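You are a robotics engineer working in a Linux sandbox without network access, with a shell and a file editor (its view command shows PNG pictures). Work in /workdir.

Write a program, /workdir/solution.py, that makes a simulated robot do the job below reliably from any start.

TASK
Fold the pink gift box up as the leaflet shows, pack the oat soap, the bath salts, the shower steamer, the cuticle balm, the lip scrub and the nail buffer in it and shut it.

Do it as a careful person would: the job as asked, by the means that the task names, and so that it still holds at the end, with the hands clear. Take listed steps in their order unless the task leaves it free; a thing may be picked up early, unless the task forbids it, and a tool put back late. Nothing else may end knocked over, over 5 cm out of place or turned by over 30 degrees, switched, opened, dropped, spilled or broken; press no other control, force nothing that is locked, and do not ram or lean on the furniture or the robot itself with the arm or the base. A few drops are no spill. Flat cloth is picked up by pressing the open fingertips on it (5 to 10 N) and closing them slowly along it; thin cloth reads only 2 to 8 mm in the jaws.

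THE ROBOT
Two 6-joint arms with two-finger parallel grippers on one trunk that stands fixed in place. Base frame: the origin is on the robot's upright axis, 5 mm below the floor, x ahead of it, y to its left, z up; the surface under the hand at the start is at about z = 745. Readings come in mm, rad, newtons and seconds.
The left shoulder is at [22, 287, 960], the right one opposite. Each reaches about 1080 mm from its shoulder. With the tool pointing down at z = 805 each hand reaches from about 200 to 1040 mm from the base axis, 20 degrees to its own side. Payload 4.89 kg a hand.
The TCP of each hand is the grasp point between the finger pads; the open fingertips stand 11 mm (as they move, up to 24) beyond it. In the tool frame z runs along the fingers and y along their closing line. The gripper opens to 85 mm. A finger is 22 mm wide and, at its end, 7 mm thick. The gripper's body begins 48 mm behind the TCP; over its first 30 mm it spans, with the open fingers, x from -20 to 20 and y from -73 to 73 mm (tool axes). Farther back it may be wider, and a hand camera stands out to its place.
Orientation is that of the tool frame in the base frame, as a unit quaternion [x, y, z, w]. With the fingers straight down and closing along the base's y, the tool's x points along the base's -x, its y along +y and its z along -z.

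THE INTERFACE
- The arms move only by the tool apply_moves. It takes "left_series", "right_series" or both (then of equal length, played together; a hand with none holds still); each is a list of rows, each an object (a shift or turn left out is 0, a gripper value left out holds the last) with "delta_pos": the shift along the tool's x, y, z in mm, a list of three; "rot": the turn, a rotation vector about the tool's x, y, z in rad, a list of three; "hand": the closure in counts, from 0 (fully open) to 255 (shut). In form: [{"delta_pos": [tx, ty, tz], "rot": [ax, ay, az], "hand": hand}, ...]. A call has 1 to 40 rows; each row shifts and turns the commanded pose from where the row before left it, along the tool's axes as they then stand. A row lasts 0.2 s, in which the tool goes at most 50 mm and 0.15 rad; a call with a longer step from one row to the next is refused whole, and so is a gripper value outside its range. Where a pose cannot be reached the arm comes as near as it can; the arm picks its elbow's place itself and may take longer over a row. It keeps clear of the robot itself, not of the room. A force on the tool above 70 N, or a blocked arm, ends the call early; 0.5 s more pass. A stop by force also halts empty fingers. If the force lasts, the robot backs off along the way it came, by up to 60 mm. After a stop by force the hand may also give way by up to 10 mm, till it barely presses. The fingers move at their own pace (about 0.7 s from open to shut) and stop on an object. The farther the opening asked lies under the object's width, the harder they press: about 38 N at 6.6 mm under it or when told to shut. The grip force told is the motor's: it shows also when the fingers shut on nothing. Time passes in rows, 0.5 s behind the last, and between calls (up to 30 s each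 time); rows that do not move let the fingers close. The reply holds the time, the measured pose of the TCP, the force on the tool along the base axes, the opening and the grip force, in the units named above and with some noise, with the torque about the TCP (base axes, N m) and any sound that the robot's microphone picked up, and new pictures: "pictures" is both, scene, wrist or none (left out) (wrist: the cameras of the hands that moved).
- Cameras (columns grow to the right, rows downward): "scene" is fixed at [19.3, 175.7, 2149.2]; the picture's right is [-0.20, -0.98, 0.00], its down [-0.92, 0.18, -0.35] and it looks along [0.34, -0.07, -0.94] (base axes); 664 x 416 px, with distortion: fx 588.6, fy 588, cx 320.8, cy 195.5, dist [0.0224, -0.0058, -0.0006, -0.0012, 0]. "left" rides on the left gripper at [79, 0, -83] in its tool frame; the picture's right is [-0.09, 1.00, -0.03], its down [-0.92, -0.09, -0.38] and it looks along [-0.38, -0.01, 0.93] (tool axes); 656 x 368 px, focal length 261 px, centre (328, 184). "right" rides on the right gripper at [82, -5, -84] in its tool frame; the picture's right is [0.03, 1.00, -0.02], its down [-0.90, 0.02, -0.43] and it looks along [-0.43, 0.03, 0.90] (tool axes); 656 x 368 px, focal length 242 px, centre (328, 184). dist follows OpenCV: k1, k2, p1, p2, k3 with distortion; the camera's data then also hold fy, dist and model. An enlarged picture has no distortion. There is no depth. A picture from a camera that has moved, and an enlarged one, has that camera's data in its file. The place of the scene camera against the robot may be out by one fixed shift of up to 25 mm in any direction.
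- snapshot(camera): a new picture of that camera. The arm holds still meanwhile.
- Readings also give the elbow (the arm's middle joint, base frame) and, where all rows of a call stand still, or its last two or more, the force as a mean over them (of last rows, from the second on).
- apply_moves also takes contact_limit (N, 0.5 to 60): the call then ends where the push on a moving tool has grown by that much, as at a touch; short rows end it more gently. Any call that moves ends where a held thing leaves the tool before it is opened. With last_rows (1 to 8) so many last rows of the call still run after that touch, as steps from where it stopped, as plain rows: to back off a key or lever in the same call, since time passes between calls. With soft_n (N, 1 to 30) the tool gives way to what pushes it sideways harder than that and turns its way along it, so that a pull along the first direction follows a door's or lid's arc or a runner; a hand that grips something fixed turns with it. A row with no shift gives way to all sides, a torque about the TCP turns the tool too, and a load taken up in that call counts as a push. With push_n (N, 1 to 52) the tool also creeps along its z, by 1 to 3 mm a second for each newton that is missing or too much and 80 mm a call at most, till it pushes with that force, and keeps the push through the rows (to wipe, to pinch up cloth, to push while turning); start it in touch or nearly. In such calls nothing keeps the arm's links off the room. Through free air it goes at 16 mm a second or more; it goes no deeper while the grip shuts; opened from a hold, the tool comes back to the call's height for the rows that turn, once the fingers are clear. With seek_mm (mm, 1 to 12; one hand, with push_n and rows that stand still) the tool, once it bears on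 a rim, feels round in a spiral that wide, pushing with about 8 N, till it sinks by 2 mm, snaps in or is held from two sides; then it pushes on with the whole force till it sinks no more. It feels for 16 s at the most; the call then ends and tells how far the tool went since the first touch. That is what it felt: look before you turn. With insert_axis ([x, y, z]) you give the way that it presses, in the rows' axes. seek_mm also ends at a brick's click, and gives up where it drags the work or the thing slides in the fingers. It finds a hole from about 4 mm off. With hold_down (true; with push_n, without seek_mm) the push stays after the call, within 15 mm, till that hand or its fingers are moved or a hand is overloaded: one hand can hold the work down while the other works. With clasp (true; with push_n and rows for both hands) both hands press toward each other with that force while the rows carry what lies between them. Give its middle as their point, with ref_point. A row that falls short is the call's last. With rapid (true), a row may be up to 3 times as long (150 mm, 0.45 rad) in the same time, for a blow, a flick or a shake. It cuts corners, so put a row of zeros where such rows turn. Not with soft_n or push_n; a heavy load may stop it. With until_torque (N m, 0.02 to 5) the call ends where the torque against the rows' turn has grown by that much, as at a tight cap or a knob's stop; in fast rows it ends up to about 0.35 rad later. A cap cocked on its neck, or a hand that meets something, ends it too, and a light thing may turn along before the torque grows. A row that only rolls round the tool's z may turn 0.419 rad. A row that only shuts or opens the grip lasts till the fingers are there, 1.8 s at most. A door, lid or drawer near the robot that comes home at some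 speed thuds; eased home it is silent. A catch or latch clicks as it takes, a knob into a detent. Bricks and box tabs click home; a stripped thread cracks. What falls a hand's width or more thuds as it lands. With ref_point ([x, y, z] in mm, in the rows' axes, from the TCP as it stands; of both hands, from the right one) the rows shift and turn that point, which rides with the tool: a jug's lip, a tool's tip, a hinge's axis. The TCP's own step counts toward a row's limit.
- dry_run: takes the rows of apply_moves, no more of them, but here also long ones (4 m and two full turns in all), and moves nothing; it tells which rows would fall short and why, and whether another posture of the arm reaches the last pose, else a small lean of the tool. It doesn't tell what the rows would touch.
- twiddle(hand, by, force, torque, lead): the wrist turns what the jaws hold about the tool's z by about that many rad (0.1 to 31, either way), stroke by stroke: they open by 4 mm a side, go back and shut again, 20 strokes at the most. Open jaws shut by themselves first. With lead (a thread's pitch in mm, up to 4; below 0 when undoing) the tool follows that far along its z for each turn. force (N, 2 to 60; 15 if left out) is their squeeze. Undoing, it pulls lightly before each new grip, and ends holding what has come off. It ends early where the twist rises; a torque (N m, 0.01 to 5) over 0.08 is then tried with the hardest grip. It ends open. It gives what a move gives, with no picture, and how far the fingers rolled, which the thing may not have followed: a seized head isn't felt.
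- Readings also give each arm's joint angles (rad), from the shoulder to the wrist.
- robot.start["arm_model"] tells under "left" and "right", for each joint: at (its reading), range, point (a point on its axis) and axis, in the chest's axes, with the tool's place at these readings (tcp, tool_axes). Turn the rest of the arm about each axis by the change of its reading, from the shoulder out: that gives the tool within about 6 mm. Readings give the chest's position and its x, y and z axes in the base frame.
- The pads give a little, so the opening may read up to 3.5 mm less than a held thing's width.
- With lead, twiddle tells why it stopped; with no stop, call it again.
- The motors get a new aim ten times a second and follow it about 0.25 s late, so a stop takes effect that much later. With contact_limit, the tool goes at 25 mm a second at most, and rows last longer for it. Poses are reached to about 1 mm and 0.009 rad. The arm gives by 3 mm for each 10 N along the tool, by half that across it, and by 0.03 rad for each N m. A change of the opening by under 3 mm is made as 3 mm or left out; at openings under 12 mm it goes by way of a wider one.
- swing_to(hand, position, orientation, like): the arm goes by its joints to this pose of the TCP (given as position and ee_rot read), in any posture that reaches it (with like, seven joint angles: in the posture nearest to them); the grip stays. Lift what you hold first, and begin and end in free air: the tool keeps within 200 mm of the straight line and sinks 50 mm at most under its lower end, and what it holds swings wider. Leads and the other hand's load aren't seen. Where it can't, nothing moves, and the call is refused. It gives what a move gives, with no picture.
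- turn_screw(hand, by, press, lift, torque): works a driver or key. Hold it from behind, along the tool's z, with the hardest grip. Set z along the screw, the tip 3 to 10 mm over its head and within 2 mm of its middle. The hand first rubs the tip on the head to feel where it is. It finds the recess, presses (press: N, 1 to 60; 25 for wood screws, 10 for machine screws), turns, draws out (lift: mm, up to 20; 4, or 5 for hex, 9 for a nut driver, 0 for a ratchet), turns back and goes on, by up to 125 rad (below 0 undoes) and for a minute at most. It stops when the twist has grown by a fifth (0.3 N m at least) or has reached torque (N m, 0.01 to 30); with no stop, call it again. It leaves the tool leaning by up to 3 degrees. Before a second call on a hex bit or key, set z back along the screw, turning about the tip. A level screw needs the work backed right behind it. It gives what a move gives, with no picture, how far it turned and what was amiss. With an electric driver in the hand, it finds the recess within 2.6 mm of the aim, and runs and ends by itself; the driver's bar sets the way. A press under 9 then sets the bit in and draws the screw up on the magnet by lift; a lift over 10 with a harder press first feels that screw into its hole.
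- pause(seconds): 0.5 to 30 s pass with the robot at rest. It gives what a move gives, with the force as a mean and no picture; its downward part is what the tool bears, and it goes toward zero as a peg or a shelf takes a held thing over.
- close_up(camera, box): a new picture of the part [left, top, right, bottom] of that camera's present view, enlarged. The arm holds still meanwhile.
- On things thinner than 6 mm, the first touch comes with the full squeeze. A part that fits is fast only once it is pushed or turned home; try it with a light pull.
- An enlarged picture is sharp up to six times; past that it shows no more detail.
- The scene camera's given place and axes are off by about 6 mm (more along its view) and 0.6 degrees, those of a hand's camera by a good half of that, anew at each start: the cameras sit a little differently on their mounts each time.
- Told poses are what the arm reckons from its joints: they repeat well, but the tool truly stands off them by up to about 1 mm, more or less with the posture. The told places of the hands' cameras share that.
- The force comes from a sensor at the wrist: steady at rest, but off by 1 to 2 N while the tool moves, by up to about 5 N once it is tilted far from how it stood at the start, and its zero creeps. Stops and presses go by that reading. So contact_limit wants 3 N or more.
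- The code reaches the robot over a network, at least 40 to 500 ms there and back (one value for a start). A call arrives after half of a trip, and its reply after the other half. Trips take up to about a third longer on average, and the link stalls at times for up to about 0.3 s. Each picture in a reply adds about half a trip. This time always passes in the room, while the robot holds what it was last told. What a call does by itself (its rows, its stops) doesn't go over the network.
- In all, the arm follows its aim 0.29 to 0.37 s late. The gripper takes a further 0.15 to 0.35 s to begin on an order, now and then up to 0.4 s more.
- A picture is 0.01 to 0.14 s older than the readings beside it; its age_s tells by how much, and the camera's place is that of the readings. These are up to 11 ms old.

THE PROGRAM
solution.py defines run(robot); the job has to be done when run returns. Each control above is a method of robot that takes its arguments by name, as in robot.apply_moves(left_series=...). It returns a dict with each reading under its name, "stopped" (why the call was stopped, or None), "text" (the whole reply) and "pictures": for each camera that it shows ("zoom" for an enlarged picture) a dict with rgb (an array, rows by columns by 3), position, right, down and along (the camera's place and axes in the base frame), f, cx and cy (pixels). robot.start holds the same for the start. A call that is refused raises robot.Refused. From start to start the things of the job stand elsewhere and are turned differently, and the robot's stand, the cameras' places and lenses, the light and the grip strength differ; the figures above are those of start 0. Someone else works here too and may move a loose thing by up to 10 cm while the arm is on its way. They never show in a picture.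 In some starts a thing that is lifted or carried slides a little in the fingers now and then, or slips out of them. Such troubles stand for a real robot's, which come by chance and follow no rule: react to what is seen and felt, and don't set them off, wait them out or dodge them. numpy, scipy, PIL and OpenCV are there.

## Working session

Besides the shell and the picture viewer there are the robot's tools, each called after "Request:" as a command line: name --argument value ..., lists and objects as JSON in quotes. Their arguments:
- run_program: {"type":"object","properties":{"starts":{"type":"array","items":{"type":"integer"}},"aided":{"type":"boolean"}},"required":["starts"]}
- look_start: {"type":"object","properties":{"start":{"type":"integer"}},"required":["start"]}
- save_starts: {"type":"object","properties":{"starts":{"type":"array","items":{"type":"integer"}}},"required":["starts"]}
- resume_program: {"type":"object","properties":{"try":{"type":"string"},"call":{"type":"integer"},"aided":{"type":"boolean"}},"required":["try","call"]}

Start 0 reads:
time: 0.0
left_position: [542.4, 141.3, 989.8]
left_ee_rot: [-0.001, 1.0, 0.0, 0.0]
left_ft_force: [0.0, 0.0, 0.0]
left_wrist_torque: [0.0, 0.0, 0.0]
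left_finger_gap: 85.3
left_grasp_force: 0.0
left_joint angles: [0.281, 0.183, 0.0, 1.772, 1.955, 1.571, 0.283]
left_elbow: [132.2, 392.0, 1377.9]
right_position: [580.5, -403.2, 1038.1]
right_ee_rot: [-0.001, 1.0, 0.0, 0.0]
right_ft_force: [0.0, 0.0, 0.0]
right_wrist_torque: [0.0, 0.0, 0.0]
right_finger_gap: 85.3
right_grasp_force: 0.0
right_joint angles: [-0.229, 0.059, 0.0, 1.78, 1.84, 1.571, -0.229]
right_elbow: [85.7, -418.9, 1384.2]
chest position: [0.0, 0.2, 960.0]
chest axes: [[1.0, 0.0004, 0.0], [-0.0004, 1.0, 0.0], [0.0, 0.0, 1.0]]
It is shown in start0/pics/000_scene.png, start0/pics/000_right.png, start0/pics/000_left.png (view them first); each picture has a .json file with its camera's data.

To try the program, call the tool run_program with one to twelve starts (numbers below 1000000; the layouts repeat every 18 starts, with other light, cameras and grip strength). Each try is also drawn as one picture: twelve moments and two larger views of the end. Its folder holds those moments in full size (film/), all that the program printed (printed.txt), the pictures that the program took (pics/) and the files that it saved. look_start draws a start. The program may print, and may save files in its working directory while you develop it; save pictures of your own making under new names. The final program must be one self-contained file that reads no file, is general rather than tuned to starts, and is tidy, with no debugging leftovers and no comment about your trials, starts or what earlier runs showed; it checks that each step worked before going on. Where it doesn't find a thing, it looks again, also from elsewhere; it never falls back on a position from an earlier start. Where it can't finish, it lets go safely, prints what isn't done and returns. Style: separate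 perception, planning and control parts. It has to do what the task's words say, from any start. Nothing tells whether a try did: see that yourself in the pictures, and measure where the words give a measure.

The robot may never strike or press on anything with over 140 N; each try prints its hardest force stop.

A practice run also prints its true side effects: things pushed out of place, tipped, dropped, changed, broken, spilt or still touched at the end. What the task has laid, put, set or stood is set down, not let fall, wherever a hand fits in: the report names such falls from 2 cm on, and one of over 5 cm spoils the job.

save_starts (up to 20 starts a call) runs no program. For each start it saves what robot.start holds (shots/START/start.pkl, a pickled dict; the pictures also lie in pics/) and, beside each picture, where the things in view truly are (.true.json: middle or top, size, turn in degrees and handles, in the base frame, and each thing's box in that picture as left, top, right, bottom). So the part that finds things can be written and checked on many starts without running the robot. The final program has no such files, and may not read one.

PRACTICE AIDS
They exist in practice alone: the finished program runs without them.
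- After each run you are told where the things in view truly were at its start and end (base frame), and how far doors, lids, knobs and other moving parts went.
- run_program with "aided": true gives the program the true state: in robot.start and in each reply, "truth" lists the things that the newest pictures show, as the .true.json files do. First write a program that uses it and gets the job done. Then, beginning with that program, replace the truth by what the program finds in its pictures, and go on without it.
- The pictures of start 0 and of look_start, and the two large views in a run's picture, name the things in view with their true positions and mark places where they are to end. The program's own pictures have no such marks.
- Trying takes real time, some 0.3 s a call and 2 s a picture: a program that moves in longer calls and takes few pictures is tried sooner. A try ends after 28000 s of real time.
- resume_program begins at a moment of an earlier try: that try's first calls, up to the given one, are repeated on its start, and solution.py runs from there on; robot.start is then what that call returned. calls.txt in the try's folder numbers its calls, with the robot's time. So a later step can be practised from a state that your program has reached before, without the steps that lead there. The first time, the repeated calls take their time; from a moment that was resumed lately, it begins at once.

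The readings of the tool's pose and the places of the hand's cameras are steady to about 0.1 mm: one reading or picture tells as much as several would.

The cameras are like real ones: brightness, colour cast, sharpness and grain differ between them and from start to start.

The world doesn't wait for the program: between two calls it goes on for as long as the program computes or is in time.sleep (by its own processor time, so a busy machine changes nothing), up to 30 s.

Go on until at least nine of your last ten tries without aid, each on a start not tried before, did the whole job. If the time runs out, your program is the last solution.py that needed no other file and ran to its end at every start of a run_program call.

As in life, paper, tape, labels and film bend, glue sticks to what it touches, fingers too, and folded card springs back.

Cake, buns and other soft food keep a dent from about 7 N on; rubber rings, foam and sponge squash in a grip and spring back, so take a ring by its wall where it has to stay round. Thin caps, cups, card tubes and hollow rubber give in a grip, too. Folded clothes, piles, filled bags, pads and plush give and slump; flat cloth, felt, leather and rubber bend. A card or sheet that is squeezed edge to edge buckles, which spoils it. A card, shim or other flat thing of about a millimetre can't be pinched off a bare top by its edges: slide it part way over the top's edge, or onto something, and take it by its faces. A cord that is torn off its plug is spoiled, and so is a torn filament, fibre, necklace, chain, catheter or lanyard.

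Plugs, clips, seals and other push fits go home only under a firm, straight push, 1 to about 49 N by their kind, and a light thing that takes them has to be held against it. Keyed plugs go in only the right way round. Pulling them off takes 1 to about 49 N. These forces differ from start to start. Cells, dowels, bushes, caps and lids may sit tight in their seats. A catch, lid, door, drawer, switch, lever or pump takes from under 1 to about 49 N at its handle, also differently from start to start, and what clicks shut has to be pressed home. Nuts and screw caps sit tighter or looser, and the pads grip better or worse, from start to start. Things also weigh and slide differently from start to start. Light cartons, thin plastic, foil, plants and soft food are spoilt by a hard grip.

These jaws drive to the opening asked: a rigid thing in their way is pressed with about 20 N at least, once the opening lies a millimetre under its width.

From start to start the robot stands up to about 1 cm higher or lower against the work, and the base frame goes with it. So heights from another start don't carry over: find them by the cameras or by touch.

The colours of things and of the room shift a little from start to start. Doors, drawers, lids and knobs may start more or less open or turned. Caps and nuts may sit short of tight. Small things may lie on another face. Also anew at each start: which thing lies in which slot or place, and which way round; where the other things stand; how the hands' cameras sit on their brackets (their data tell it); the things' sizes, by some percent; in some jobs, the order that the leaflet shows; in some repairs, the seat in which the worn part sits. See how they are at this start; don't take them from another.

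```bash
cd /workdir; ls -laR . | head -50; cat start0/pics/*.json; nproc; free -g; python3 -V; pip list 2>/dev/null
```

```text
.:
total 16
drwxr-xr-x  4 agent agent 4096 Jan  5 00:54 .
drwxr-xr-x 22 root  root  4096 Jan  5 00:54 ..
drwxr-xr-x  2 agent agent 4096 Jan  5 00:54 pics
drwxr-xr-x  3 agent agent 4096 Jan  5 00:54 start0

./pics:
total 8
drwxr-xr-x 2 agent agent 4096 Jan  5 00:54 .
drwxr-xr-x 4 agent agent 4096 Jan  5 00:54 ..

./start0:
total 12
drwxr-xr-x 3 agent agent 4096 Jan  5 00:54 .
drwxr-xr-x 4 agent agent 4096 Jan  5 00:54 ..
drwxr-xr-x 2 agent agent 4096 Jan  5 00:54 pics

./start0/pics:
total 1036
drwxr-xr-x 2 agent agent   4096 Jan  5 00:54 .
drwxr-xr-x 3 agent agent   4096 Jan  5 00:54 ..
-rw-r--r-- 1 agent agent    196 Jan  1  1970 000_left.json
-rw-r--r-- 1 agent agent 299981 Jan  1  1970 000_left.png
-rw-r--r-- 1 agent agent    196 Jan  1  1970 000_right.json
-rw-r--r-- 1 agent agent 347690 Jan  1  1970 000_right.png
-rw-r--r-- 1 agent agent    275 Jan  1  1970 000_scene.json
-rw-r--r-- 1 agent agent 386894 Jan  1  1970 000_scene.png
{"position": [464.1, 142.0, 1072.8], "right": [0.0883, 0.9957, 0.0284], "down": [0.9218, -0.0925, 0.3765], "along": [0.3774, -0.0071, -0.926], "f": 260.7, "cx": 328.0, "cy": 184.0, "age_s": 0.049}{"position": [498.9, -407.7, 1123.4], "right": [-0.0362, 0.9991, 0.0222], "down": [0.9003, 0.023, 0.4348], "along": [0.4338, 0.0357, -0.9003], "f": 241.7, "cx": 328.0, "cy": 184.0, "age_s": 0.026}{"position": [19.3, 175.7, 2149.2], "right": [-0.1969, -0.9804, 0.0], "down": [-0.9195, 0.1846, -0.347], "along": [0.3402, -0.0683, -0.9379], "f": 588.6, "cx": 320.8, "cy": 195.5, "fy": 588.0, "dist": [0.0224, -0.0058, -0.0006, -0.0012, 0], "model": "radial", "age_s": 0.078}2
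               total        used        free      shared  buff/cache   available
Mem:               3           0           3           0           0           3
Swap:              0           0           0
Python 3.13.15
```

View /workdir/start0/pics/000_scene.png

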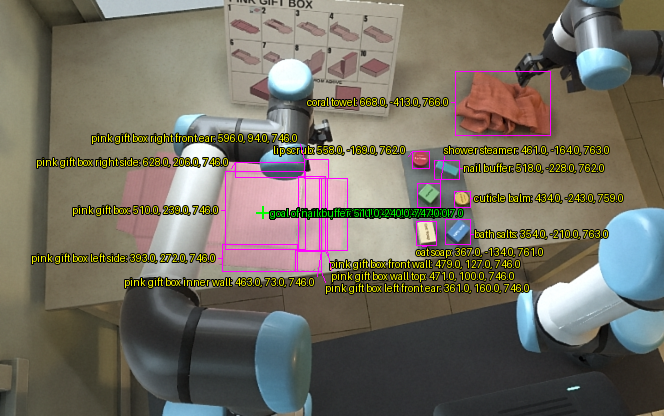

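View /workdir/start0/pics/000_right.png

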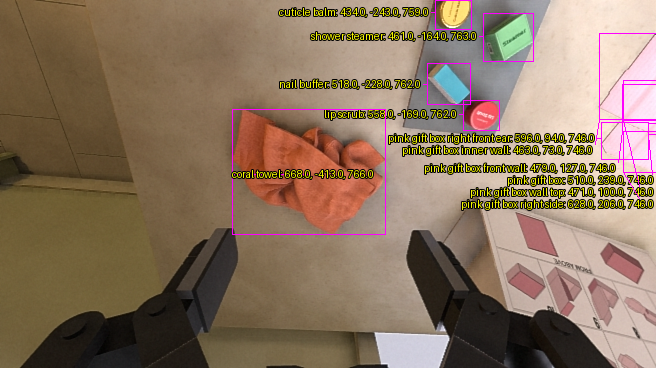

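View /workdir/start0/pics/000_left.png

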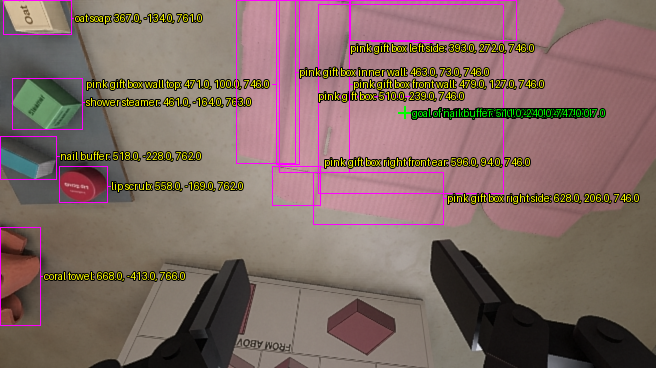

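Request:
save_starts --starts '[0,1,2,3,4,5,6,7,8,9,10,11,12,13,14,15,16,17]'

```text
shots/0: start.pkl, pics/000_scene.true.json, pics/000_right.true.json, pics/000_left.true.json
shots/1: start.pkl, pics/000_scene.true.json, pics/000_right.true.json, pics/000_left.true.json
shots/2: start.pkl, pics/000_scene.true.json, pics/000_right.true.json, pics/000_left.true.json
shots/3: start.pkl, pics/000_scene.true.json, pics/000_right.true.json, pics/000_left.true.json
shots/4: start.pkl, pics/000_scene.true.json, pics/000_right.true.json, pics/000_left.true.json
shots/5: start.pkl, pics/000_scene.true.json, pics/000_right.true.json, pics/000_left.true.json
shots/6: start.pkl, pics/000_scene.true.json, pics/000_right.true.json, pics/000_left.true.json
shots/7: start.pkl, pics/000_scene.true.json, pics/000_right.true.json, pics/000_left.true.json
shots/8: start.pkl, pics/000_scene.true.json, pics/000_right.true.json, pics/000_left.true.json
shots/9: start.pkl, pics/000_scene.true.json, pics/000_right.true.json, pics/000_left.true.json
shots/10: start.pkl, pics/000_scene.true.json, pics/000_right.true.json, pics/000_left.true.json
shots/11: start.pkl, pics/000_scene.true.json, pics/000_right.true.json, pics/000_left.true.json
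shots/12: start.pkl, pics/000_scene.true.json, pics/000_right.true.json, pics/000_left.true.json
shots/13: start.pkl, pics/000_scene.true.json, pics/000_right.true.json, pics/000_left.true.json
shots/14: start.pkl, pics/000_scene.true.json, pics/000_right.true.json, pics/000_left.true.json
shots/15: start.pkl, pics/000_scene.true.json, pics/000_right.true.json, pics/000_left.true.json
shots/16: start.pkl, pics/000_scene.true.json, pics/000_right.true.json, pics/000_left.true.json
shots/17: start.pkl, pics/000_scene.true.json, pics/000_right.true.json, pics/000_left.true.json
```

```bash
cd /workdir; python3 -c "
import numpy, scipy, cv2, PIL; print(numpy.__version__, scipy.__version__, cv2.__version__, PIL.__version__)
import pkgutil; print(sorted(m.name for m in pkgutil.iter_modules() if 'site-packages' in str(m.module_finder)))"; ls -R shots/0; cat shots/0/pics/*scene.true.json
```

```text
2.3.5 1.16.1 4.12.0 12.3.0
['OpenGL', 'PIL', 'absl', 'etils', 'fsspec', 'glfw', 'importlib_resources', 'mujoco', 'numpy', 'scipy', 'typing_extensions', 'zipp']
shots/0:
pics
start.pkl

shots/0/pics:
000_left.json
000_left.png
000_left.true.json
000_right.json
000_right.png
000_right.true.json
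000_scene.json
000_scene.png
000_scene.true.json
{"time_s": 0.0, "things": [{"name": "pink gift box", "centre": [510.0, 239.0, 746.0], "size": [192.0, 179.0, 2.0], "yaw": -16.0, "tilt": 0, "foot_top_z": [745.0, 747.0], "box": [225, 171, 305, 249]}, {"name": "oat soap", "centre": [367.0, -134.0, 761.0], "size": [37.0, 52.0, 21.0], "yaw": 87.0, "tilt": 0, "foot_top_z": [751.0, 772.0], "box": [416, 221, 436, 245]}, {"name": "pink gift box inside", "top": [511.0, 240.0, 747.0], "size": [166.0, 146.0], "yaw": -16.0}, {"name": "bath salts", "centre": [354.0, -210.0, 763.0], "size": [34.0, 48.0, 24.0], "yaw": 35.0, "tilt": 0, "foot_top_z": [751.0, 775.0], "box": [445, 219, 470, 244]}, {"name": "shower steamer", "centre": [461.0, -164.0, 763.0], "size": [38.0, 38.0, 26.0], "yaw": 127.0, "tilt": 0, "foot_top_z": [751.0, 776.0], "box": [417, 183, 440, 207]}, {"name": "cuticle balm", "centre": [434.0, -243.0, 759.0], "size": [37.0, 37.0, 18.0], "yaw": 178.0, "tilt": 0, "foot_top_z": [751.0, 768.0], "box": [454, 191, 470, 207]}, {"name": "lip scrub", "centre": [558.0, -169.0, 762.0], "size": [41.0, 41.0, 22.0], "yaw": -105.0, "tilt": 0, "foot_top_z": [751.0, 773.0], "box": [412, 151, 429, 168]}, {"name": "nail buffer", "centre": [518.0, -228.0, 762.0], "size": [22.0, 56.0, 23.0], "yaw": 142.0, "tilt": 0, "foot_top_z": [751.0, 774.0], "box": [434, 160, 459, 179]}, {"name": "pink gift box front wall", "centre": [479.0, 127.0, 746.0], "moves": "turns", "axis": [-0.96, 0.27, 0.0], "pivot": [486.0, 153.0, 746.0], "now": -0.0, "shut_open": [90.0, 0.0], "box": [298, 176, 325, 251]}, {"name": "pink gift box right front ear", "centre": [596.0, 94.0, 746.0], "handles": [[585.0, 73.0, 746.0]], "moves": "turns", "axis": [-0.96, 0.27, 0.0], "pivot": [604.0, 122.0, 746.0], "now": -0.0, "shut_open":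 [90.0, 0.0], "box": [304, 159, 328, 178]}, {"name": "pink gift box wall top", "centre": [471.0, 100.0, 746.0], "moves": "turns", "axis": [-0.96, 0.27, 0.0], "pivot": [472.0, 103.0, 746.0], "now": -0.0, "shut_open": [90.0, 0.0], "box": [319, 178, 327, 250]}, {"name": "pink gift box inner wall", "centre": [463.0, 73.0, 746.0], "handles": [[459.0, 56.0, 746.0]], "moves": "turns", "axis": [-0.96, 0.27, 0.0], "pivot": [470.0, 98.0, 746.0], "now": 0.0, "shut_open": [90.0, 0.0], "box": [321, 178, 347, 250]}, {"name": "pink gift box right side", "centre": [628.0, 206.0, 746.0], "moves": "turns", "axis": [-0.27, -0.96, 0.0], "pivot": [603.0, 213.0, 746.0], "now": 0.0, "shut_open": [90.0, 0.0], "box": [235, 162, 304, 177]}, {"name": "coral towel", "centre": [668.0, -413.0, 766.0], "corners": [[561.0, -520.0, 752.0], [642.0, -542.0, 750.0], [776.0, -379.0, 761.0], [636.0, -297.0, 751.0]], "top_z": 799.0, "own_corners": [[636.0, -297.0, 751.0], [589.0, -402.0, 751.0], [561.0, -520.0, 752.0], [666.0, -319.0, 787.0]], "lies_open": 0.29, "box": [455, 71, 550, 135]}, {"name": "pink gift box left front ear", "centre": [361.0, 160.0, 746.0], "handles": [[365.0, 135.0, 746.0]], "moves": "turns", "axis": [-0.96, 0.27, 0.0], "pivot": [369.0, 188.0, 746.0], "now": -0.0, "shut_open": [90.0, 0.0], "box": [295, 250, 321, 271]}, {"name": "pink gift box left side", "centre": [393.0, 272.0, 746.0], "moves": "turns", "axis": [0.27, 0.96, 0.0], "pivot": [418.0, 265.0, 746.0], "now": 0.0, "shut_open": [90.0, 0.0], "box": [222, 244, 297, 271]}]}
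```

```bash
cd /workdir; python3 -c "
import pickle, json
s=pickle.load(open('shots/0/start.pkl','rb'))
for k,v in s.items():
    if k=='pictures':
        for c,p in v.items(): print(c,{a:(b if a!='rgb' else b.shape) for a,b in p.items()})
    else: print(k,':',v)
"
python3 -c "
from PIL import Image
ims=[Image.open(f'/workdir/shots/{i}/pics/000_scene.png') for i in range(18)]
for j in range(2):
    W=Image.new('RGB',(664*3,416*3))
    for i in range(9): W.paste(ims[j*9+i],(664*(i%3),416*(i//3)))
    W.save(f'/tmp/m{j}.png')
"
```

```text
stopped : None
text : time: 0.0
left_position: [542.4, 141.3, 989.8]
left_ee_rot: [-0.001, 1.0, 0.0, 0.0]
left_ft_force: [0.0, 0.0, 0.0]
left_wrist_torque: [0.0, 0.0, 0.0]
left_finger_gap: 85.3
left_grasp_force: 0.0
left_joint angles: [0.281, 0.183, 0.0, 1.772, 1.955, 1.571, 0.283]
left_elbow: [132.2, 392.0, 1377.9]
right_position: [580.5, -403.2, 1038.1]
right_ee_rot: [-0.001, 1.0, 0.0, 0.0]
right_ft_force: [0.0, 0.0, 0.0]
right_wrist_torque: [0.0, 0.0, 0.0]
right_finger_gap: 85.3
right_grasp_force: 0.0
right_joint angles: [-0.229, 0.059, 0.0, 1.78, 1.84, 1.571, -0.229]
right_elbow: [85.7, -418.9, 1384.2]
chest position: [0.0, 0.2, 960.0]
chest axes: [[1.0, 0.0004, 0.0], [-0.0004, 1.0, 0.0], [0.0, 0.0, 1.0]]
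time : 0.0
left_position : [542.4, 141.3, 989.8]
left_ee_rot : [-0.001, 1.0, 0.0, 0.0]
left_ft_force : [0.0, 0.0, 0.0]
left_wrist_torque : [0.0, 0.0, 0.0]
left_finger_gap : 85.3
left_grasp_force : 0.0
left_joint angles : [0.281, 0.183, 0.0, 1.772, 1.955, 1.571, 0.283]
left_elbow : [132.2, 392.0, 1377.9]
right_position : [580.5, -403.2, 1038.1]
right_ee_rot : [-0.001, 1.0, 0.0, 0.0]
right_ft_force : [0.0, 0.0, 0.0]
right_wrist_torque : [0.0, 0.0, 0.0]
right_finger_gap : 85.3
right_grasp_force : 0.0
right_joint angles : [-0.229, 0.059, 0.0, 1.78, 1.84, 1.571, -0.229]
right_elbow : [85.7, -418.9, 1384.2]
chest position : [0.0, 0.2, 960.0]
chest axes : [[1.0, 0.0004, 0.0], [-0.0004, 1.0, 0.0], [0.0, 0.0, 1.0]]
scene {'position': array([  19.3,  175.7, 2149.2]), 'right': array([-0.1969, -0.9804,  0.    ]), 'down': array([-0.9195,  0.1846, -0.347 ]), 'along': array([ 0.3402, -0.0683, -0.9379]), 'f': 588.6, 'cx': 320.8, 'cy': 195.5, 'fy': 588.0, 'dist': array([ 0.0224, -0.0058, -0.0006, -0.0012,  0.    ]), 'model': 'radial', 'age_s': 0.078, 'rgb': (416, 664, 3)}
right {'position': array([ 498.9, -407.7, 1123.4]), 'right': array([-0.0362,  0.9991,  0.0222]), 'down': array([0.9003, 0.023 , 0.4348]), 'along': array([ 0.4338,  0.0357, -0.9003]), 'f': 241.7, 'cx': 328.0, 'cy': 184.0, 'age_s': 0.026, 'rgb': (368, 656, 3)}
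left {'position': array([ 464.1,  142. , 1072.8]), 'right': array([0.0883, 0.9957, 0.0284]), 'down': array([ 0.9218, -0.0925,  0.3765]), 'along': array([ 0.3774, -0.0071, -0.926 ]), 'f': 260.7, 'cx': 328.0, 'cy': 184.0, 'age_s': 0.049, 'rgb': (368, 656, 3)}
arm_model : {'left': {'at': [0.28135, 0.18274, 0.0, 1.77064, 1.95407, 1.57097, 0.28222], 'range': [[-2.96706, 2.96706], [-1.65806, 1.95477], [0.0, 0.0], [0.03491, 2.86234], [-1.15192, 4.76475], [-2.96706, 2.96706], [-3.05433, 3.05433]], 'point': [[60.0, 420.0, 0.0], [21.7, 287.4, 0.0], [21.7, 287.4, 0.0], [132.2, 391.8, 417.9], [481.6, 290.9, 271.6], [446.3, 168.9, 271.6], [542.5, 141.1, 171.7]], 'axis': [[0.0, 0.0, -1.0], [0.2776, 0.9607, 0.0], [0.0, 0.0, 0.0], [0.2776, 0.9607, 0.0], [-0.2776, -0.9607, 0.0], [0.9607, -0.2776, 0.0007], [-0.0007, -0.0001, 1.0]], 'slides': [False, False, False, False, False, False, False], 'tcp': [542.6, 141.1, 29.6], 'tool_axes': [[-1.0, -0.0009, -0.0007], [-0.0009, 1.0, 0.0001], [0.0007, 0.0001, -1.0]]}, 'right': {'at': [-0.22846, 0.05882, 0.0, 1.78058, 1.83993, 1.57045, -0.22899], 'range': [[-2.96706, 2.96706], [-1.65806, 1.95477], [0.0, 0.0], [0.03491, 2.86234], [-1.15192, 4.76475], [-2.96706, 2.96706], [-3.05433, 3.05433]], 'point': [[60.0, -420.0, 0.0], [91.2, -285.6, 0.0], [91.2, -285.6, 0.0], [85.9, -418.8, 424.3], [454.0, -504.4, 320.3], [482.8, -380.7, 320.3], [580.3, -403.3, 220.3]], 'axis': [[0.0, 0.0, 1.0], [0.2264, 0.974, 0.0], [0.0, 0.0, 0.0], [0.2264, 0.974, 0.0], [-0.2264, -0.974, 0.0], [-0.974, 0.2264, -0.0006], [0.0007, 0.0001, -1.0]], 'slides': [False, False, False, False, False, False, False], 'tcp': [580.4, -403.3, 78.3], 'tool_axes': [[-1.0, -0.0006, -0.0007], [-0.0006, 1.0, 0.0001], [0.0007, 0.0001, -1.0]]}}
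```

View /tmp/m0.png

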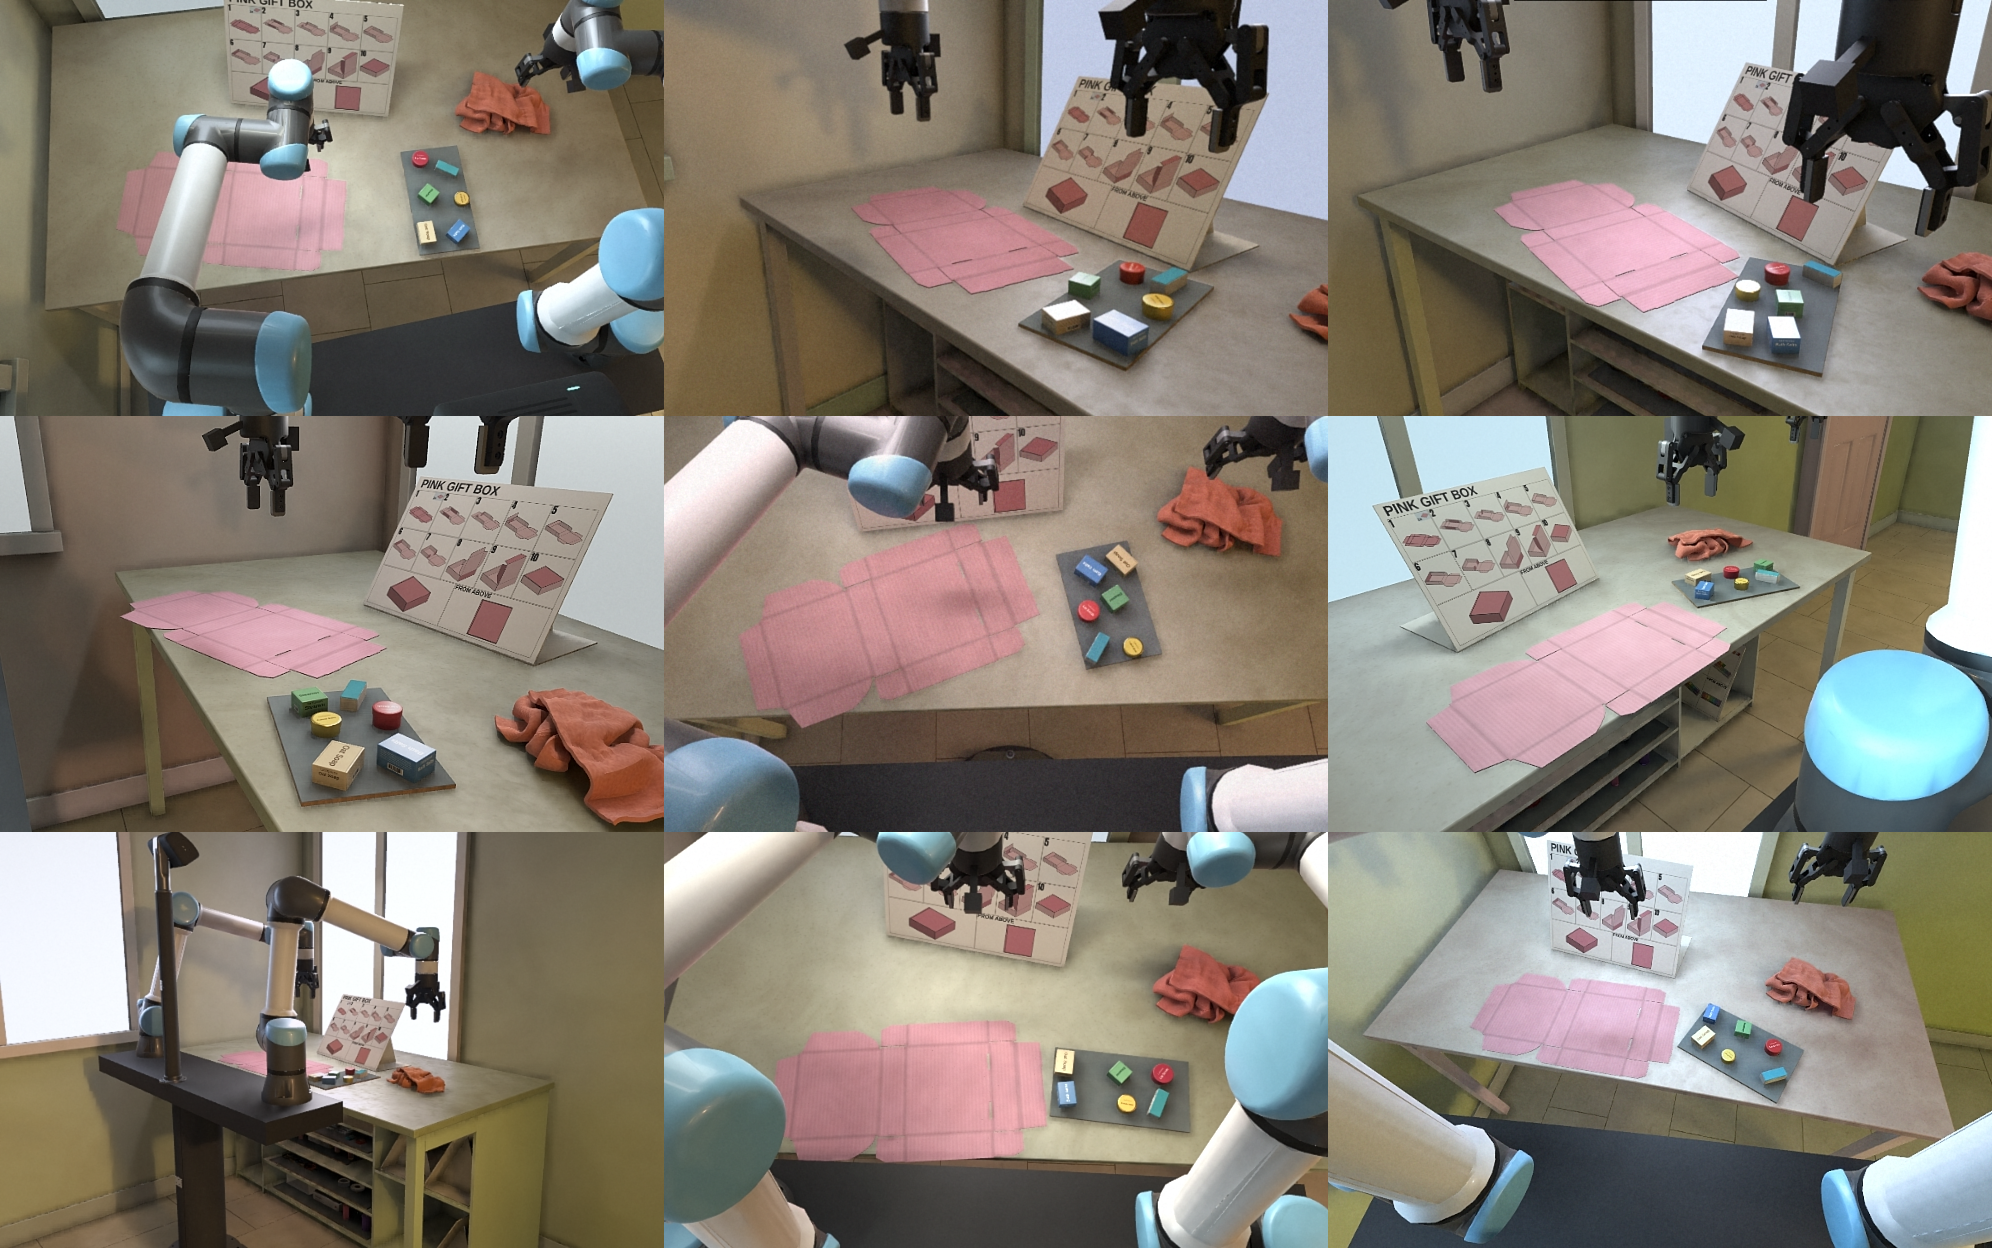

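View /tmp/m1.png

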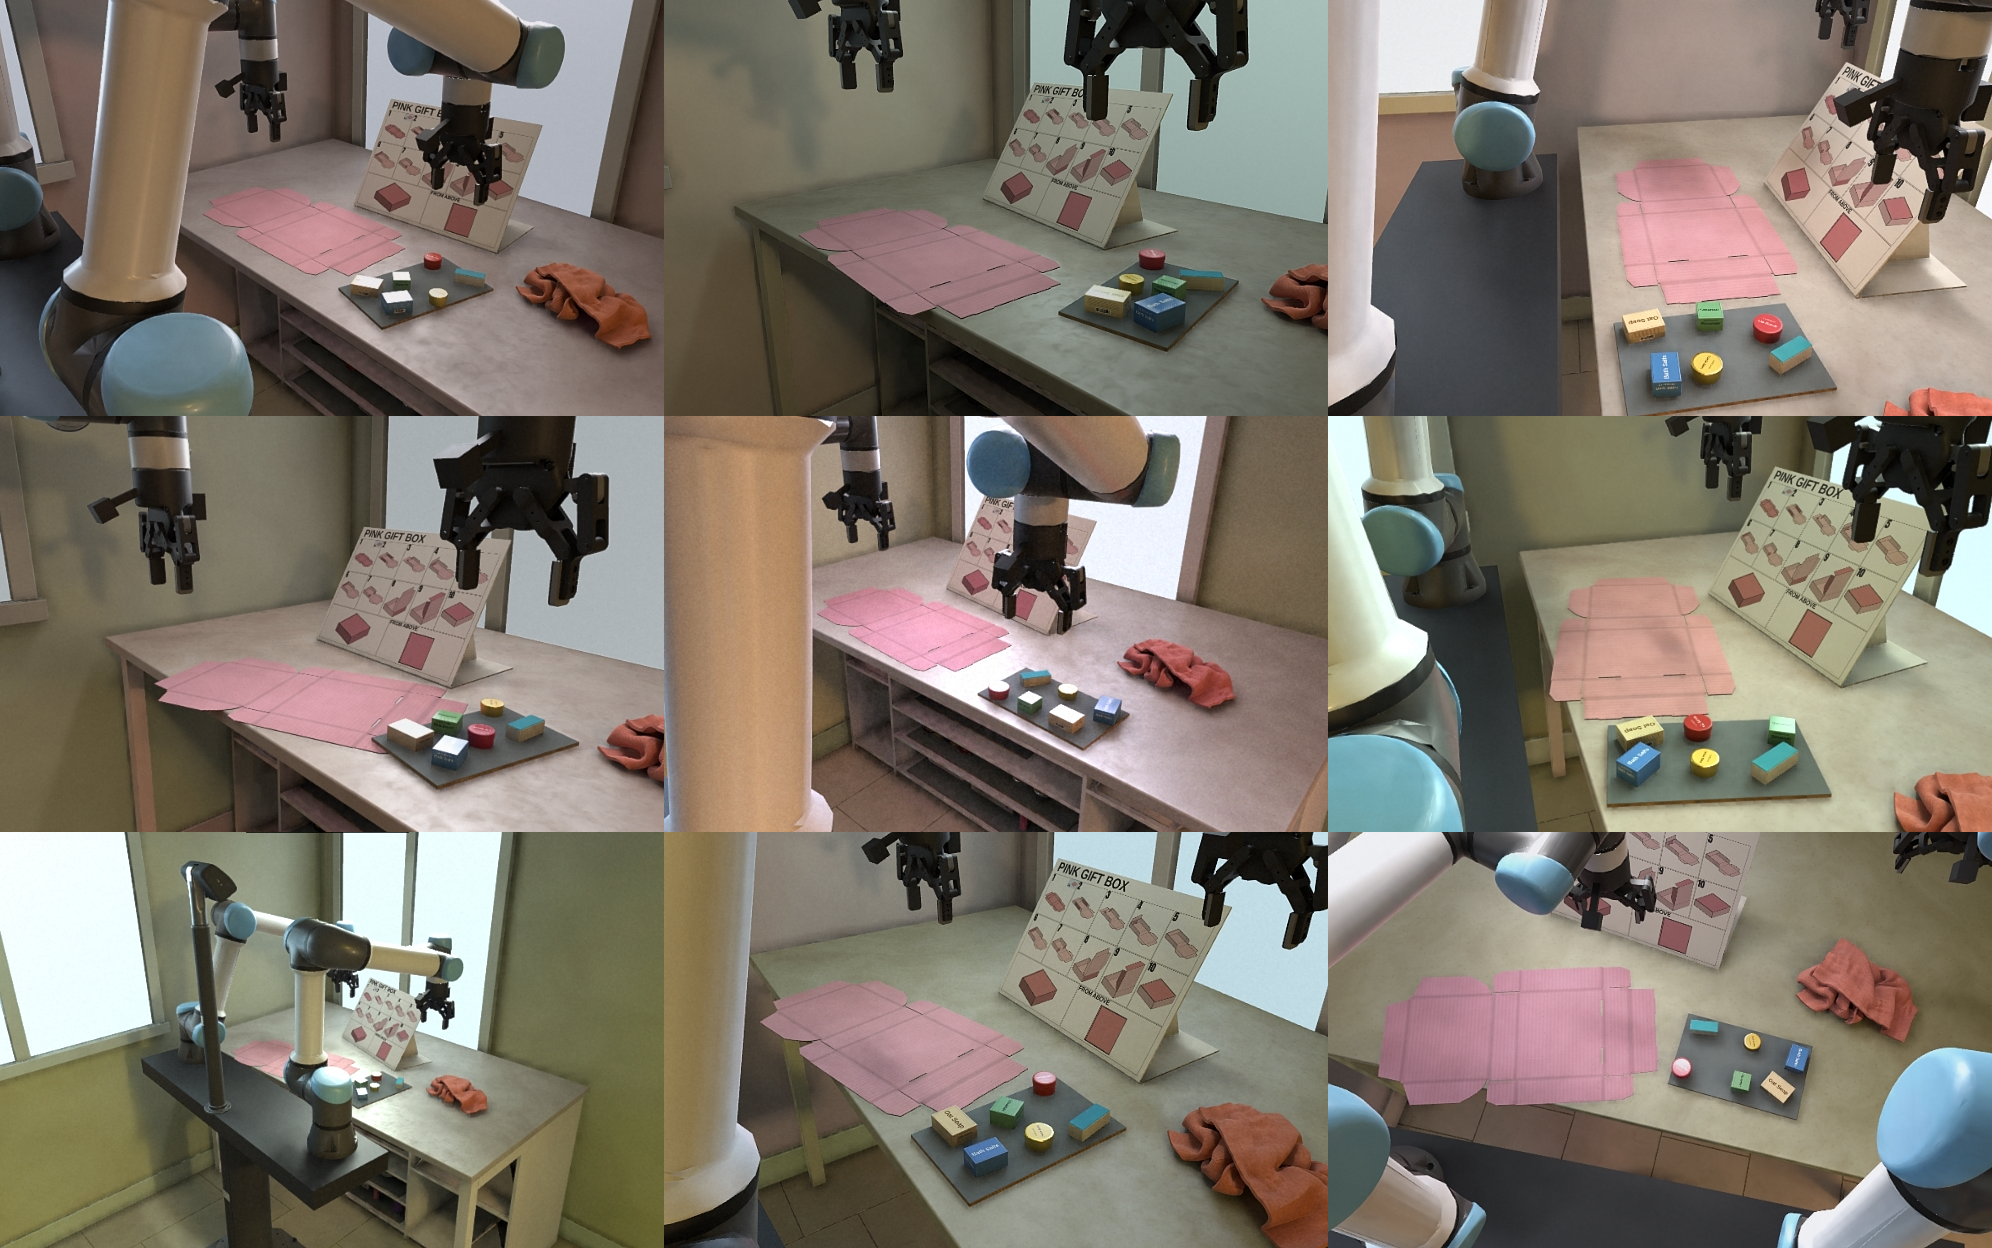

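```bash
cd /workdir; cat > solution.py <<'E'
import numpy as np
from PIL import Image
def run(robot):
    for i,b in enumerate([[355,55,620,255],[395,65,505,134],[490,70,600,139],[380,110,490,179],[470,115,580,184],[400,68,460,106],[375,150,535,250]]):
        r=robot.close_up(camera="scene",box=b)
        Image.fromarray(r["pictures"]["zoom"]["rgb"]).save(f"z{i}.png")
        print(r["pictures"]["zoom"]["rgb"].shape)
    for t in robot.start["truth"]: print(t)
E
python3 - <<'E'
import json
for i in range(18):
    d={}
    for c in ('scene','left','right'):
        for t in json.load(open(f'/workdir/shots/{i}/pics/000_{c}.true.json'))['things']: d[t['name']]=t
    b=d['pink gift box']
    print(i,b['centre'],b['size'],b['yaw'],len(d))
    if i==3:
        for k,v in d.items(): print('   ',v)
E
```

```text
0 [510.0, 239.0, 746.0] [192.0, 179.0, 2.0] -16.0 16
1 [692.0, 199.0, 736.0] [192.0, 179.0, 2.0] -7.0 16
2 [784.0, 174.0, 750.0] [192.0, 179.0, 2.0] -11.0 16
3 [603.0, 241.0, 743.0] [192.0, 179.0, 2.0] 18.0 16
    {'name': 'pink gift box', 'centre': [603.0, 241.0, 743.0], 'size': [192.0, 179.0, 2.0], 'yaw': 18.0, 'tilt': 0, 'foot_top_z': [742.0, 744.0], 'box': [576, 119, 656, 233]}
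    {'name': 'oat soap', 'centre': [463.0, -218.0, 759.0], 'size': [39.0, 56.0, 22.0], 'yaw': 126.0, 'tilt': 0, 'foot_top_z': [748.0, 770.0], 'box': [355, 66, 398, 114]}
    {'name': 'pink gift box inside', 'top': [602.0, 242.0, 744.0], 'size': [166.0, 146.0], 'yaw': 18.0}
    {'name': 'bath salts', 'centre': [535.0, -243.0, 761.0], 'size': [38.0, 53.0, 26.0], 'yaw': 15.0, 'tilt': 0, 'foot_top_z': [748.0, 774.0], 'box': [340, 121, 377, 154]}
    {'name': 'shower steamer', 'centre': [510.0, -69.0, 759.0], 'size': [38.0, 38.0, 23.0], 'yaw': -5.0, 'tilt': 0, 'foot_top_z': [748.0, 771.0], 'box': [451, 108, 489, 136]}
    {'name': 'cuticle balm', 'centre': [500.0, -130.0, 757.0], 'size': [38.0, 38.0, 18.0], 'yaw': -11.0, 'tilt': 0, 'foot_top_z': [748.0, 765.0], 'box': [417, 102, 445, 128]}
    {'name': 'lip scrub', 'centre': [578.0, -150.0, 760.0], 'size': [38.0, 38.0, 24.0], 'yaw': 147.0, 'tilt': 0, 'foot_top_z': [748.0, 771.0], 'box': [399, 151, 425, 175]}
    {'name': 'nail buffer', 'centre': [575.0, -78.0, 758.0], 'size': [24.0, 60.0, 20.0], 'yaw': 133.0, 'tilt': 0, 'foot_top_z': [748.0, 768.0], 'box': [437, 143, 473, 179]}
    {'name': 'pink gift box left side', 'centre': [487.0, 203.0, 743.0], 'moves': 'turns', 'axis': [-0.31, 0.95, 0.0], 'pivot': [512.0, 211.0, 743.0], 'now': 0.0, 'shut_open': [90.0, 0.0], 'box': [584, 86, 656, 138]}
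    {'name': 'pink gift box front wall', 'centre': [638.0, 130.0, 743.0], 'moves': 'turns', 'axis': [-0.95, -0.31, 0.0], 'pivot': [630.0, 155.0, 743.0], 'now': -0.0, 'shut_open': [90.0, 0.0], 'box': [546, 138, 583, 239]}
    {'name': 'pink gift box left front ear', 'centre': [523.0, 92.0, 743.0], 'handles': [[540.0, 74.0, 743.0]], 'moves': 'turns', 'axis': [-0.95, -0.31, 0.0], 'pivot': [513.0, 120.0, 743.0], 'now': -0.0, 'shut_open': [90.0, 0.0], 'box': [543, 107, 586, 147]}
    {'name': 'pink gift box wall top', 'centre': [647.0, 104.0, 743.0], 'moves': 'turns', 'axis': [-0.95, -0.31, 0.0], 'pivot': [646.0, 106.0, 743.0], 'now': -0.0, 'shut_open': [90.0, 0.0], 'box': [544, 149, 548, 239]}
    {'name': 'pink gift box inner wall', 'centre': [656.0, 77.0, 743.0], 'handles': [[661.0, 60.0, 743.0]], 'moves': 'turns', 'axis': [-0.95, -0.31, 0.0], 'pivot': [648.0, 101.0, 743.0], 'now': -0.0, 'shut_open': [90.0, 0.0], 'box': [511, 150, 545, 243]}
    {'name': 'pink gift box back wall', 'centre': [567.0, 351.0, 743.0], 'moves': 'turns', 'axis': [0.95, 0.31, 0.0], 'pivot': [575.0, 326.0, 743.0], 'now': -0.0, 'shut_open': [90.0, 0.0]}
    {'name': 'pink gift box left back ear', 'centre': [452.0, 313.0, 743.0], 'handles': [[455.0, 336.0, 743.0]], 'moves': 'turns', 'axis': [0.95, 0.31, 0.0], 'pivot': [459.0, 286.0, 743.0], 'now': 0.0, 'shut_open': [90.0, 0.0]}
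    {'name': 'pink gift box right side', 'centre': [719.0, 278.0, 743.0], 'moves': 'turns', 'axis': [0.31, -0.95, 0.0], 'pivot': [694.0, 270.0, 743.0], 'now': 0.0, 'shut_open': [90.0, 0.0], 'box': [576, 216, 656, 253]}
4 [460.0, 164.0, 739.0] [192.0, 179.0, 2.0] 20.0 16
5 [597.0, 249.0, 742.0] [192.0, 179.0, 2.0] 3.0 16
6 [471.0, 97.0, 738.0] [192.0, 179.0, 2.0] 1.0 16
7 [331.0, 104.0, 738.0] [192.0, 179.0, 2.0] 5.0 16
8 [467.0, 229.0, 738.0] [192.0, 179.0, 2.0] -4.0 16
9 [640.0, 192.0, 736.0] [192.0, 179.0, 2.0] 6.0 16
10 [707.0, 205.0, 748.0] [192.0, 179.0, 2.0] -8.0 16
11 [420.0, 267.0, 734.0] [192.0, 179.0, 2.0] -2.0 16
12 [802.0, 130.0, 744.0] [192.0, 179.0, 2.0] 25.0 16
13 [840.0, 261.0, 736.0] [192.0, 179.0, 2.0] -8.0 16
14 [383.0, 185.0, 742.0] [192.0, 179.0, 2.0] -12.0 16
15 [415.0, 150.0, 747.0] [192.0, 179.0, 2.0] 15.0 16
16 [502.0, 180.0, 748.0] [192.0, 179.0, 2.0] 8.0 16
17 [417.0, 233.0, 743.0] [192.0, 179.0, 2.0] 14.0 16
```

Request:
run_program --starts '[3]' --aided true

```text
start 3: the program ran to its end; ended at 3 s after 7 calls; force stops 0; side effects: none; picture: runs/002_start3/film.png
truly, at the start (base frame, mm): pink gift box middle [603.0, 241.0, 743.0], turned 18.0 degrees; oat soap middle [463.0, -218.0, 759.0], turned 126.0 degrees; pink gift box inside top [602.0, 242.0, 744.0], turned 18.0 degrees; bath salts middle [535.0, -243.0, 761.0], turned 15.0 degrees; shower steamer middle [510.0, -69.0, 759.0], turned -5.0 degrees; cuticle balm middle [500.0, -130.0, 757.0], turned -11.0 degrees; lip scrub middle [578.0, -150.0, 760.0], turned 147.0 degrees; nail buffer middle [575.0, -78.0, 758.0], turned 133.0 degrees; pink gift box left side middle [487.0, 203.0, 743.0], turned to 0.0 degrees (shut 90.0, open 0.0);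 pink gift box front wall middle [638.0, 130.0, 743.0], turned to -0.0 degrees (shut 90.0, open 0.0); pink gift box left front ear middle [523.0, 92.0, 743.0], turned to -0.0 degrees (shut 90.0, open 0.0); pink gift box wall top middle [647.0, 104.0, 743.0], turned to -0.0 degrees (shut 90.0, open 0.0); pink gift box inner wall middle [656.0, 77.0, 743.0], turned to -0.0 degrees (shut 90.0, open 0.0); pink gift box back wall middle [567.0, 351.0, 743.0], turned to -0.0 degrees (shut 90.0, open 0.0); pink gift box left back ear middle [452.0, 313.0, 743.0], turned to 0.0 degrees (shut 90.0, open 0.0); pink gift box right side middle [719.0, 278.0, 743.0], turned to 0.0 degrees (shut 90.0, open 0.0)
truly, at the end (base frame, mm): pink gift box middle [603.0, 241.0, 743.0], turned 18.0 degrees; oat soap middle [463.0, -218.0, 759.0], turned 126.0 degrees; pink gift box inside top [602.0, 242.0, 744.0], turned 18.0 degrees; bath salts middle [535.0, -243.0, 761.0], turned 15.0 degrees; shower steamer middle [510.0, -69.0, 759.0], turned -5.0 degrees; cuticle balm middle [500.0, -130.0, 757.0], turned -11.0 degrees; lip scrub middle [578.0, -150.0, 760.0], turned 147.0 degrees; nail buffer middle [575.0, -78.0, 758.0], turned 133.0 degrees; pink gift box left side middle [487.0, 203.0, 743.0], turned to 0.0 degrees (shut 90.0, open 0.0); pink gift box front wall middle [638.0, 130.0, 743.0], turned to -0.0 degrees (shut 90.0, open 0.0); pink gift box left front ear middle [523.0, 92.0, 743.0], turned to -0.0 degrees (shut 90.0, open 0.0); pink gift box wall top middle [647.0, 104.0, 743.0], turned to -0.0 degrees (shut 90.0, open 0.0); pink gift box inner wall middle [656.0, 77.0, 743.0], turned to -0.0 degrees (shut 90.0, open 0.0); pink gift box back wall middle [567.0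, 351.0, 743.0], turned to -0.0 degrees (shut 90.0, open 0.0); pink gift box left back ear middle [452.0, 313.0, 743.0], turned to 0.0 degrees (shut 90.0, open 0.0); pink gift box right side middle [719.0, 278.0, 743.0], turned to 0.0 degrees (shut 90.0, open 0.0)
truly, parts that move: pink gift box left side turns from 90 (shut) to 0 (open) degrees: 0 at the start, 0 to 0 on the way, 0 at the end; pink gift box front wall turns from 90 (shut) to 0 (open) degrees: -0 at the start, -0 to -0 on the way, -0 at the end; pink gift box left front ear turns from 90 (shut) to 0 (open) degrees: -0 at the start, -0 to -0 on the way, -0 at the end; pink gift box wall top turns from 90 (shut) to 0 (open) degrees: -0 at the start, -0 to -0 on the way, -0 at the end; pink gift box inner wall turns from 90 (shut) to 0 (open) degrees: -0 at the start, -0 to -0 on the way, -0 at the end; pink gift box back wall turns from 90 (shut) to 0 (open) degrees: -0 at the start, -0 to -0 on the way, -0 at the end; pink gift box left back ear turns from 90 (shut) to 0 (open) degrees: 0 at the start, 0 to 0 on the way, 0 at the end; pink gift box right side turns from 90 (shut) to 0 (open) degrees: 0 at the start, 0 to 0 on the way, 0 at the end
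8.0, 759.0], 'size': [39.0, 56.0, 22.0], 'yaw': 126.0, 'tilt': 0, 'foot_top_z': [748.0, 770.0]}
{'name': 'pink gift box inside', 'top': [602.0, 242.0, 744.0], 'size': [166.0, 146.0], 'yaw': 18.0}
{'name': 'bath salts', 'centre': [535.0, -243.0, 761.0], 'size': [38.0, 53.0, 26.0], 'yaw': 15.0, 'tilt': 0, 'foot_top_z': [748.0, 774.0]}
{'name': 'shower steamer', 'centre': [510.0, -69.0, 759.0], 'size': [38.0, 38.0, 23.0], 'yaw': -5.0, 'tilt': 0, 'foot_top_z': [748.0, 771.0]}
{'name': 'cuticle balm', 'centre': [500.0, -130.0, 757.0], 'size': [38.0, 38.0, 18.0], 'yaw': -11.0, 'tilt': 0, 'foot_top_z': [748.0, 765.0]}
{'name': 'lip scrub', 'centre': [578.0, -150.0, 760.0], 'size': [38.0, 38.0, 24.0], 'yaw': 147.0, 'tilt': 0, 'foot_top_z': [748.0, 771.0]}
{'name': 'nail buffer', 'centre': [575.0, -78.0, 758.0], 'size': [24.0, 60.0, 20.0], 'yaw': 133.0, 'tilt': 0, 'foot_top_z': [748.0, 768.0]}
{'name': 'pink gift box left side', 'centre': [487.0, 203.0, 743.0], 'moves': 'turns', 'axis': [-0.31, 0.95, 0.0], 'pivot': [512.0, 211.0, 743.0], 'now': 0.0, 'shut_open': [90.0, 0.0]}
{'name': 'pink gift box front wall', 'centre': [638.0, 130.0, 743.0], 'moves': 'turns', 'axis': [-0.95, -0.31, 0.0], 'pivot': [630.0, 155.0, 743.0], 'now': -0.0, 'shut_open': [90.0, 0.0]}
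{'name': 'pink gift box left front ear', 'centre': [523.0, 92.0, 743.0], 'handles': [[540.0, 74.0, 743.0]], 'moves': 'turns', 'axis': [-0.95, -0.31, 0.0], 'pivot': [513.0, 120.0, 743.0], 'now': -0.0, 'shut_open': [90.0, 0.0]}
{'name': 'pink gift box wall top', 'centre': [647.0, 104.0, 743.0], 'moves': 'turns', 'axis': [-0.95, -0.31, 0.0], 'pivot': [646.0, 106.0, 743.0], 'now': -0.0, 'shut_open': [90.0, 0.0]}
{'name': 'pink gift box inner wall', 'centre': [656.0, 77.0, 743.0], 'handles': [[661.0, 60.0, 743.0]], 'moves': 'turns', 'axis': [-0.95, -0.31, 0.0], 'pivot': [648.0, 101.0, 743.0], 'now': -0.0, 'shut_open': [90.0, 0.0]}
{'name': 'pink gift box back wall', 'centre': [567.0, 351.0, 743.0], 'moves': 'turns', 'axis': [0.95, 0.31, 0.0], 'pivot': [575.0, 326.0, 743.0], 'now': -0.0, 'shut_open': [90.0, 0.0]}
{'name': 'pink gift box left back ear', 'centre': [452.0, 313.0, 743.0], 'handles': [[455.0, 336.0, 743.0]], 'moves': 'turns', 'axis': [0.95, 0.31, 0.0], 'pivot': [459.0, 286.0, 743.0], 'now': 0.0, 'shut_open': [90.0, 0.0]}
{'name': 'pink gift box right side', 'centre': [719.0, 278.0, 743.0], 'moves': 'turns', 'axis': [0.31, -0.95, 0.0], 'pivot': [694.0, 270.0, 743.0], 'now': 0.0, 'shut_open': [90.0, 0.0]}
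```

```bash
cd /workdir; ls -R runs/002_start3; head -8 runs/002_start3/printed.txt; python3 -c "
from PIL import Image
ims=[Image.open(f'runs/002_start3/z{i}.png') for i in range(7)]
W=Image.new('RGB',(2000,1260))
for i in range(4): W.paste(ims[i+1].resize((1000,630),Image.LANCZOS),(1000*(i%2),630*(i//2)))
W.save('/tmp/a.png')"
```

```text
runs/002_start3:
calls.txt
film
film.png
pics
printed.txt
solution.py
z0.png
z1.png
z2.png
z3.png
z4.png
z5.png
z6.png

runs/002_start3/film:
00_0s.png
01_0s.png
02_0s.png
03_0s.png
04_0s.png
05_0s.png
06_3s.png
07_3s.png
08_3s.png
09_3s.png
10_3s.png
11_3s.png

runs/002_start3/pics:
000_left.json
000_left.png
000_right.json
000_right.png
000_scene.json
000_scene.png
001_zoom.json
001_zoom.png
002_zoom.json
002_zoom.png
003_zoom.json
003_zoom.png
004_zoom.json
004_zoom.png
005_zoom.json
005_zoom.png
006_zoom.json
006_zoom.png
007_zoom.json
007_zoom.png
(415, 664, 3)
(415, 664, 3)
(415, 664, 3)
(415, 664, 3)
(415, 664, 3)
(415, 664, 3)
(415, 664, 3)
{'name': 'pink gift box', 'centre': [603.0, 241.0, 743.0], 'size': [192.0, 179.0, 2.0], 'yaw': 18.0, 'tilt': 0, 'foot_top_z': [742.0, 744.0]}
```

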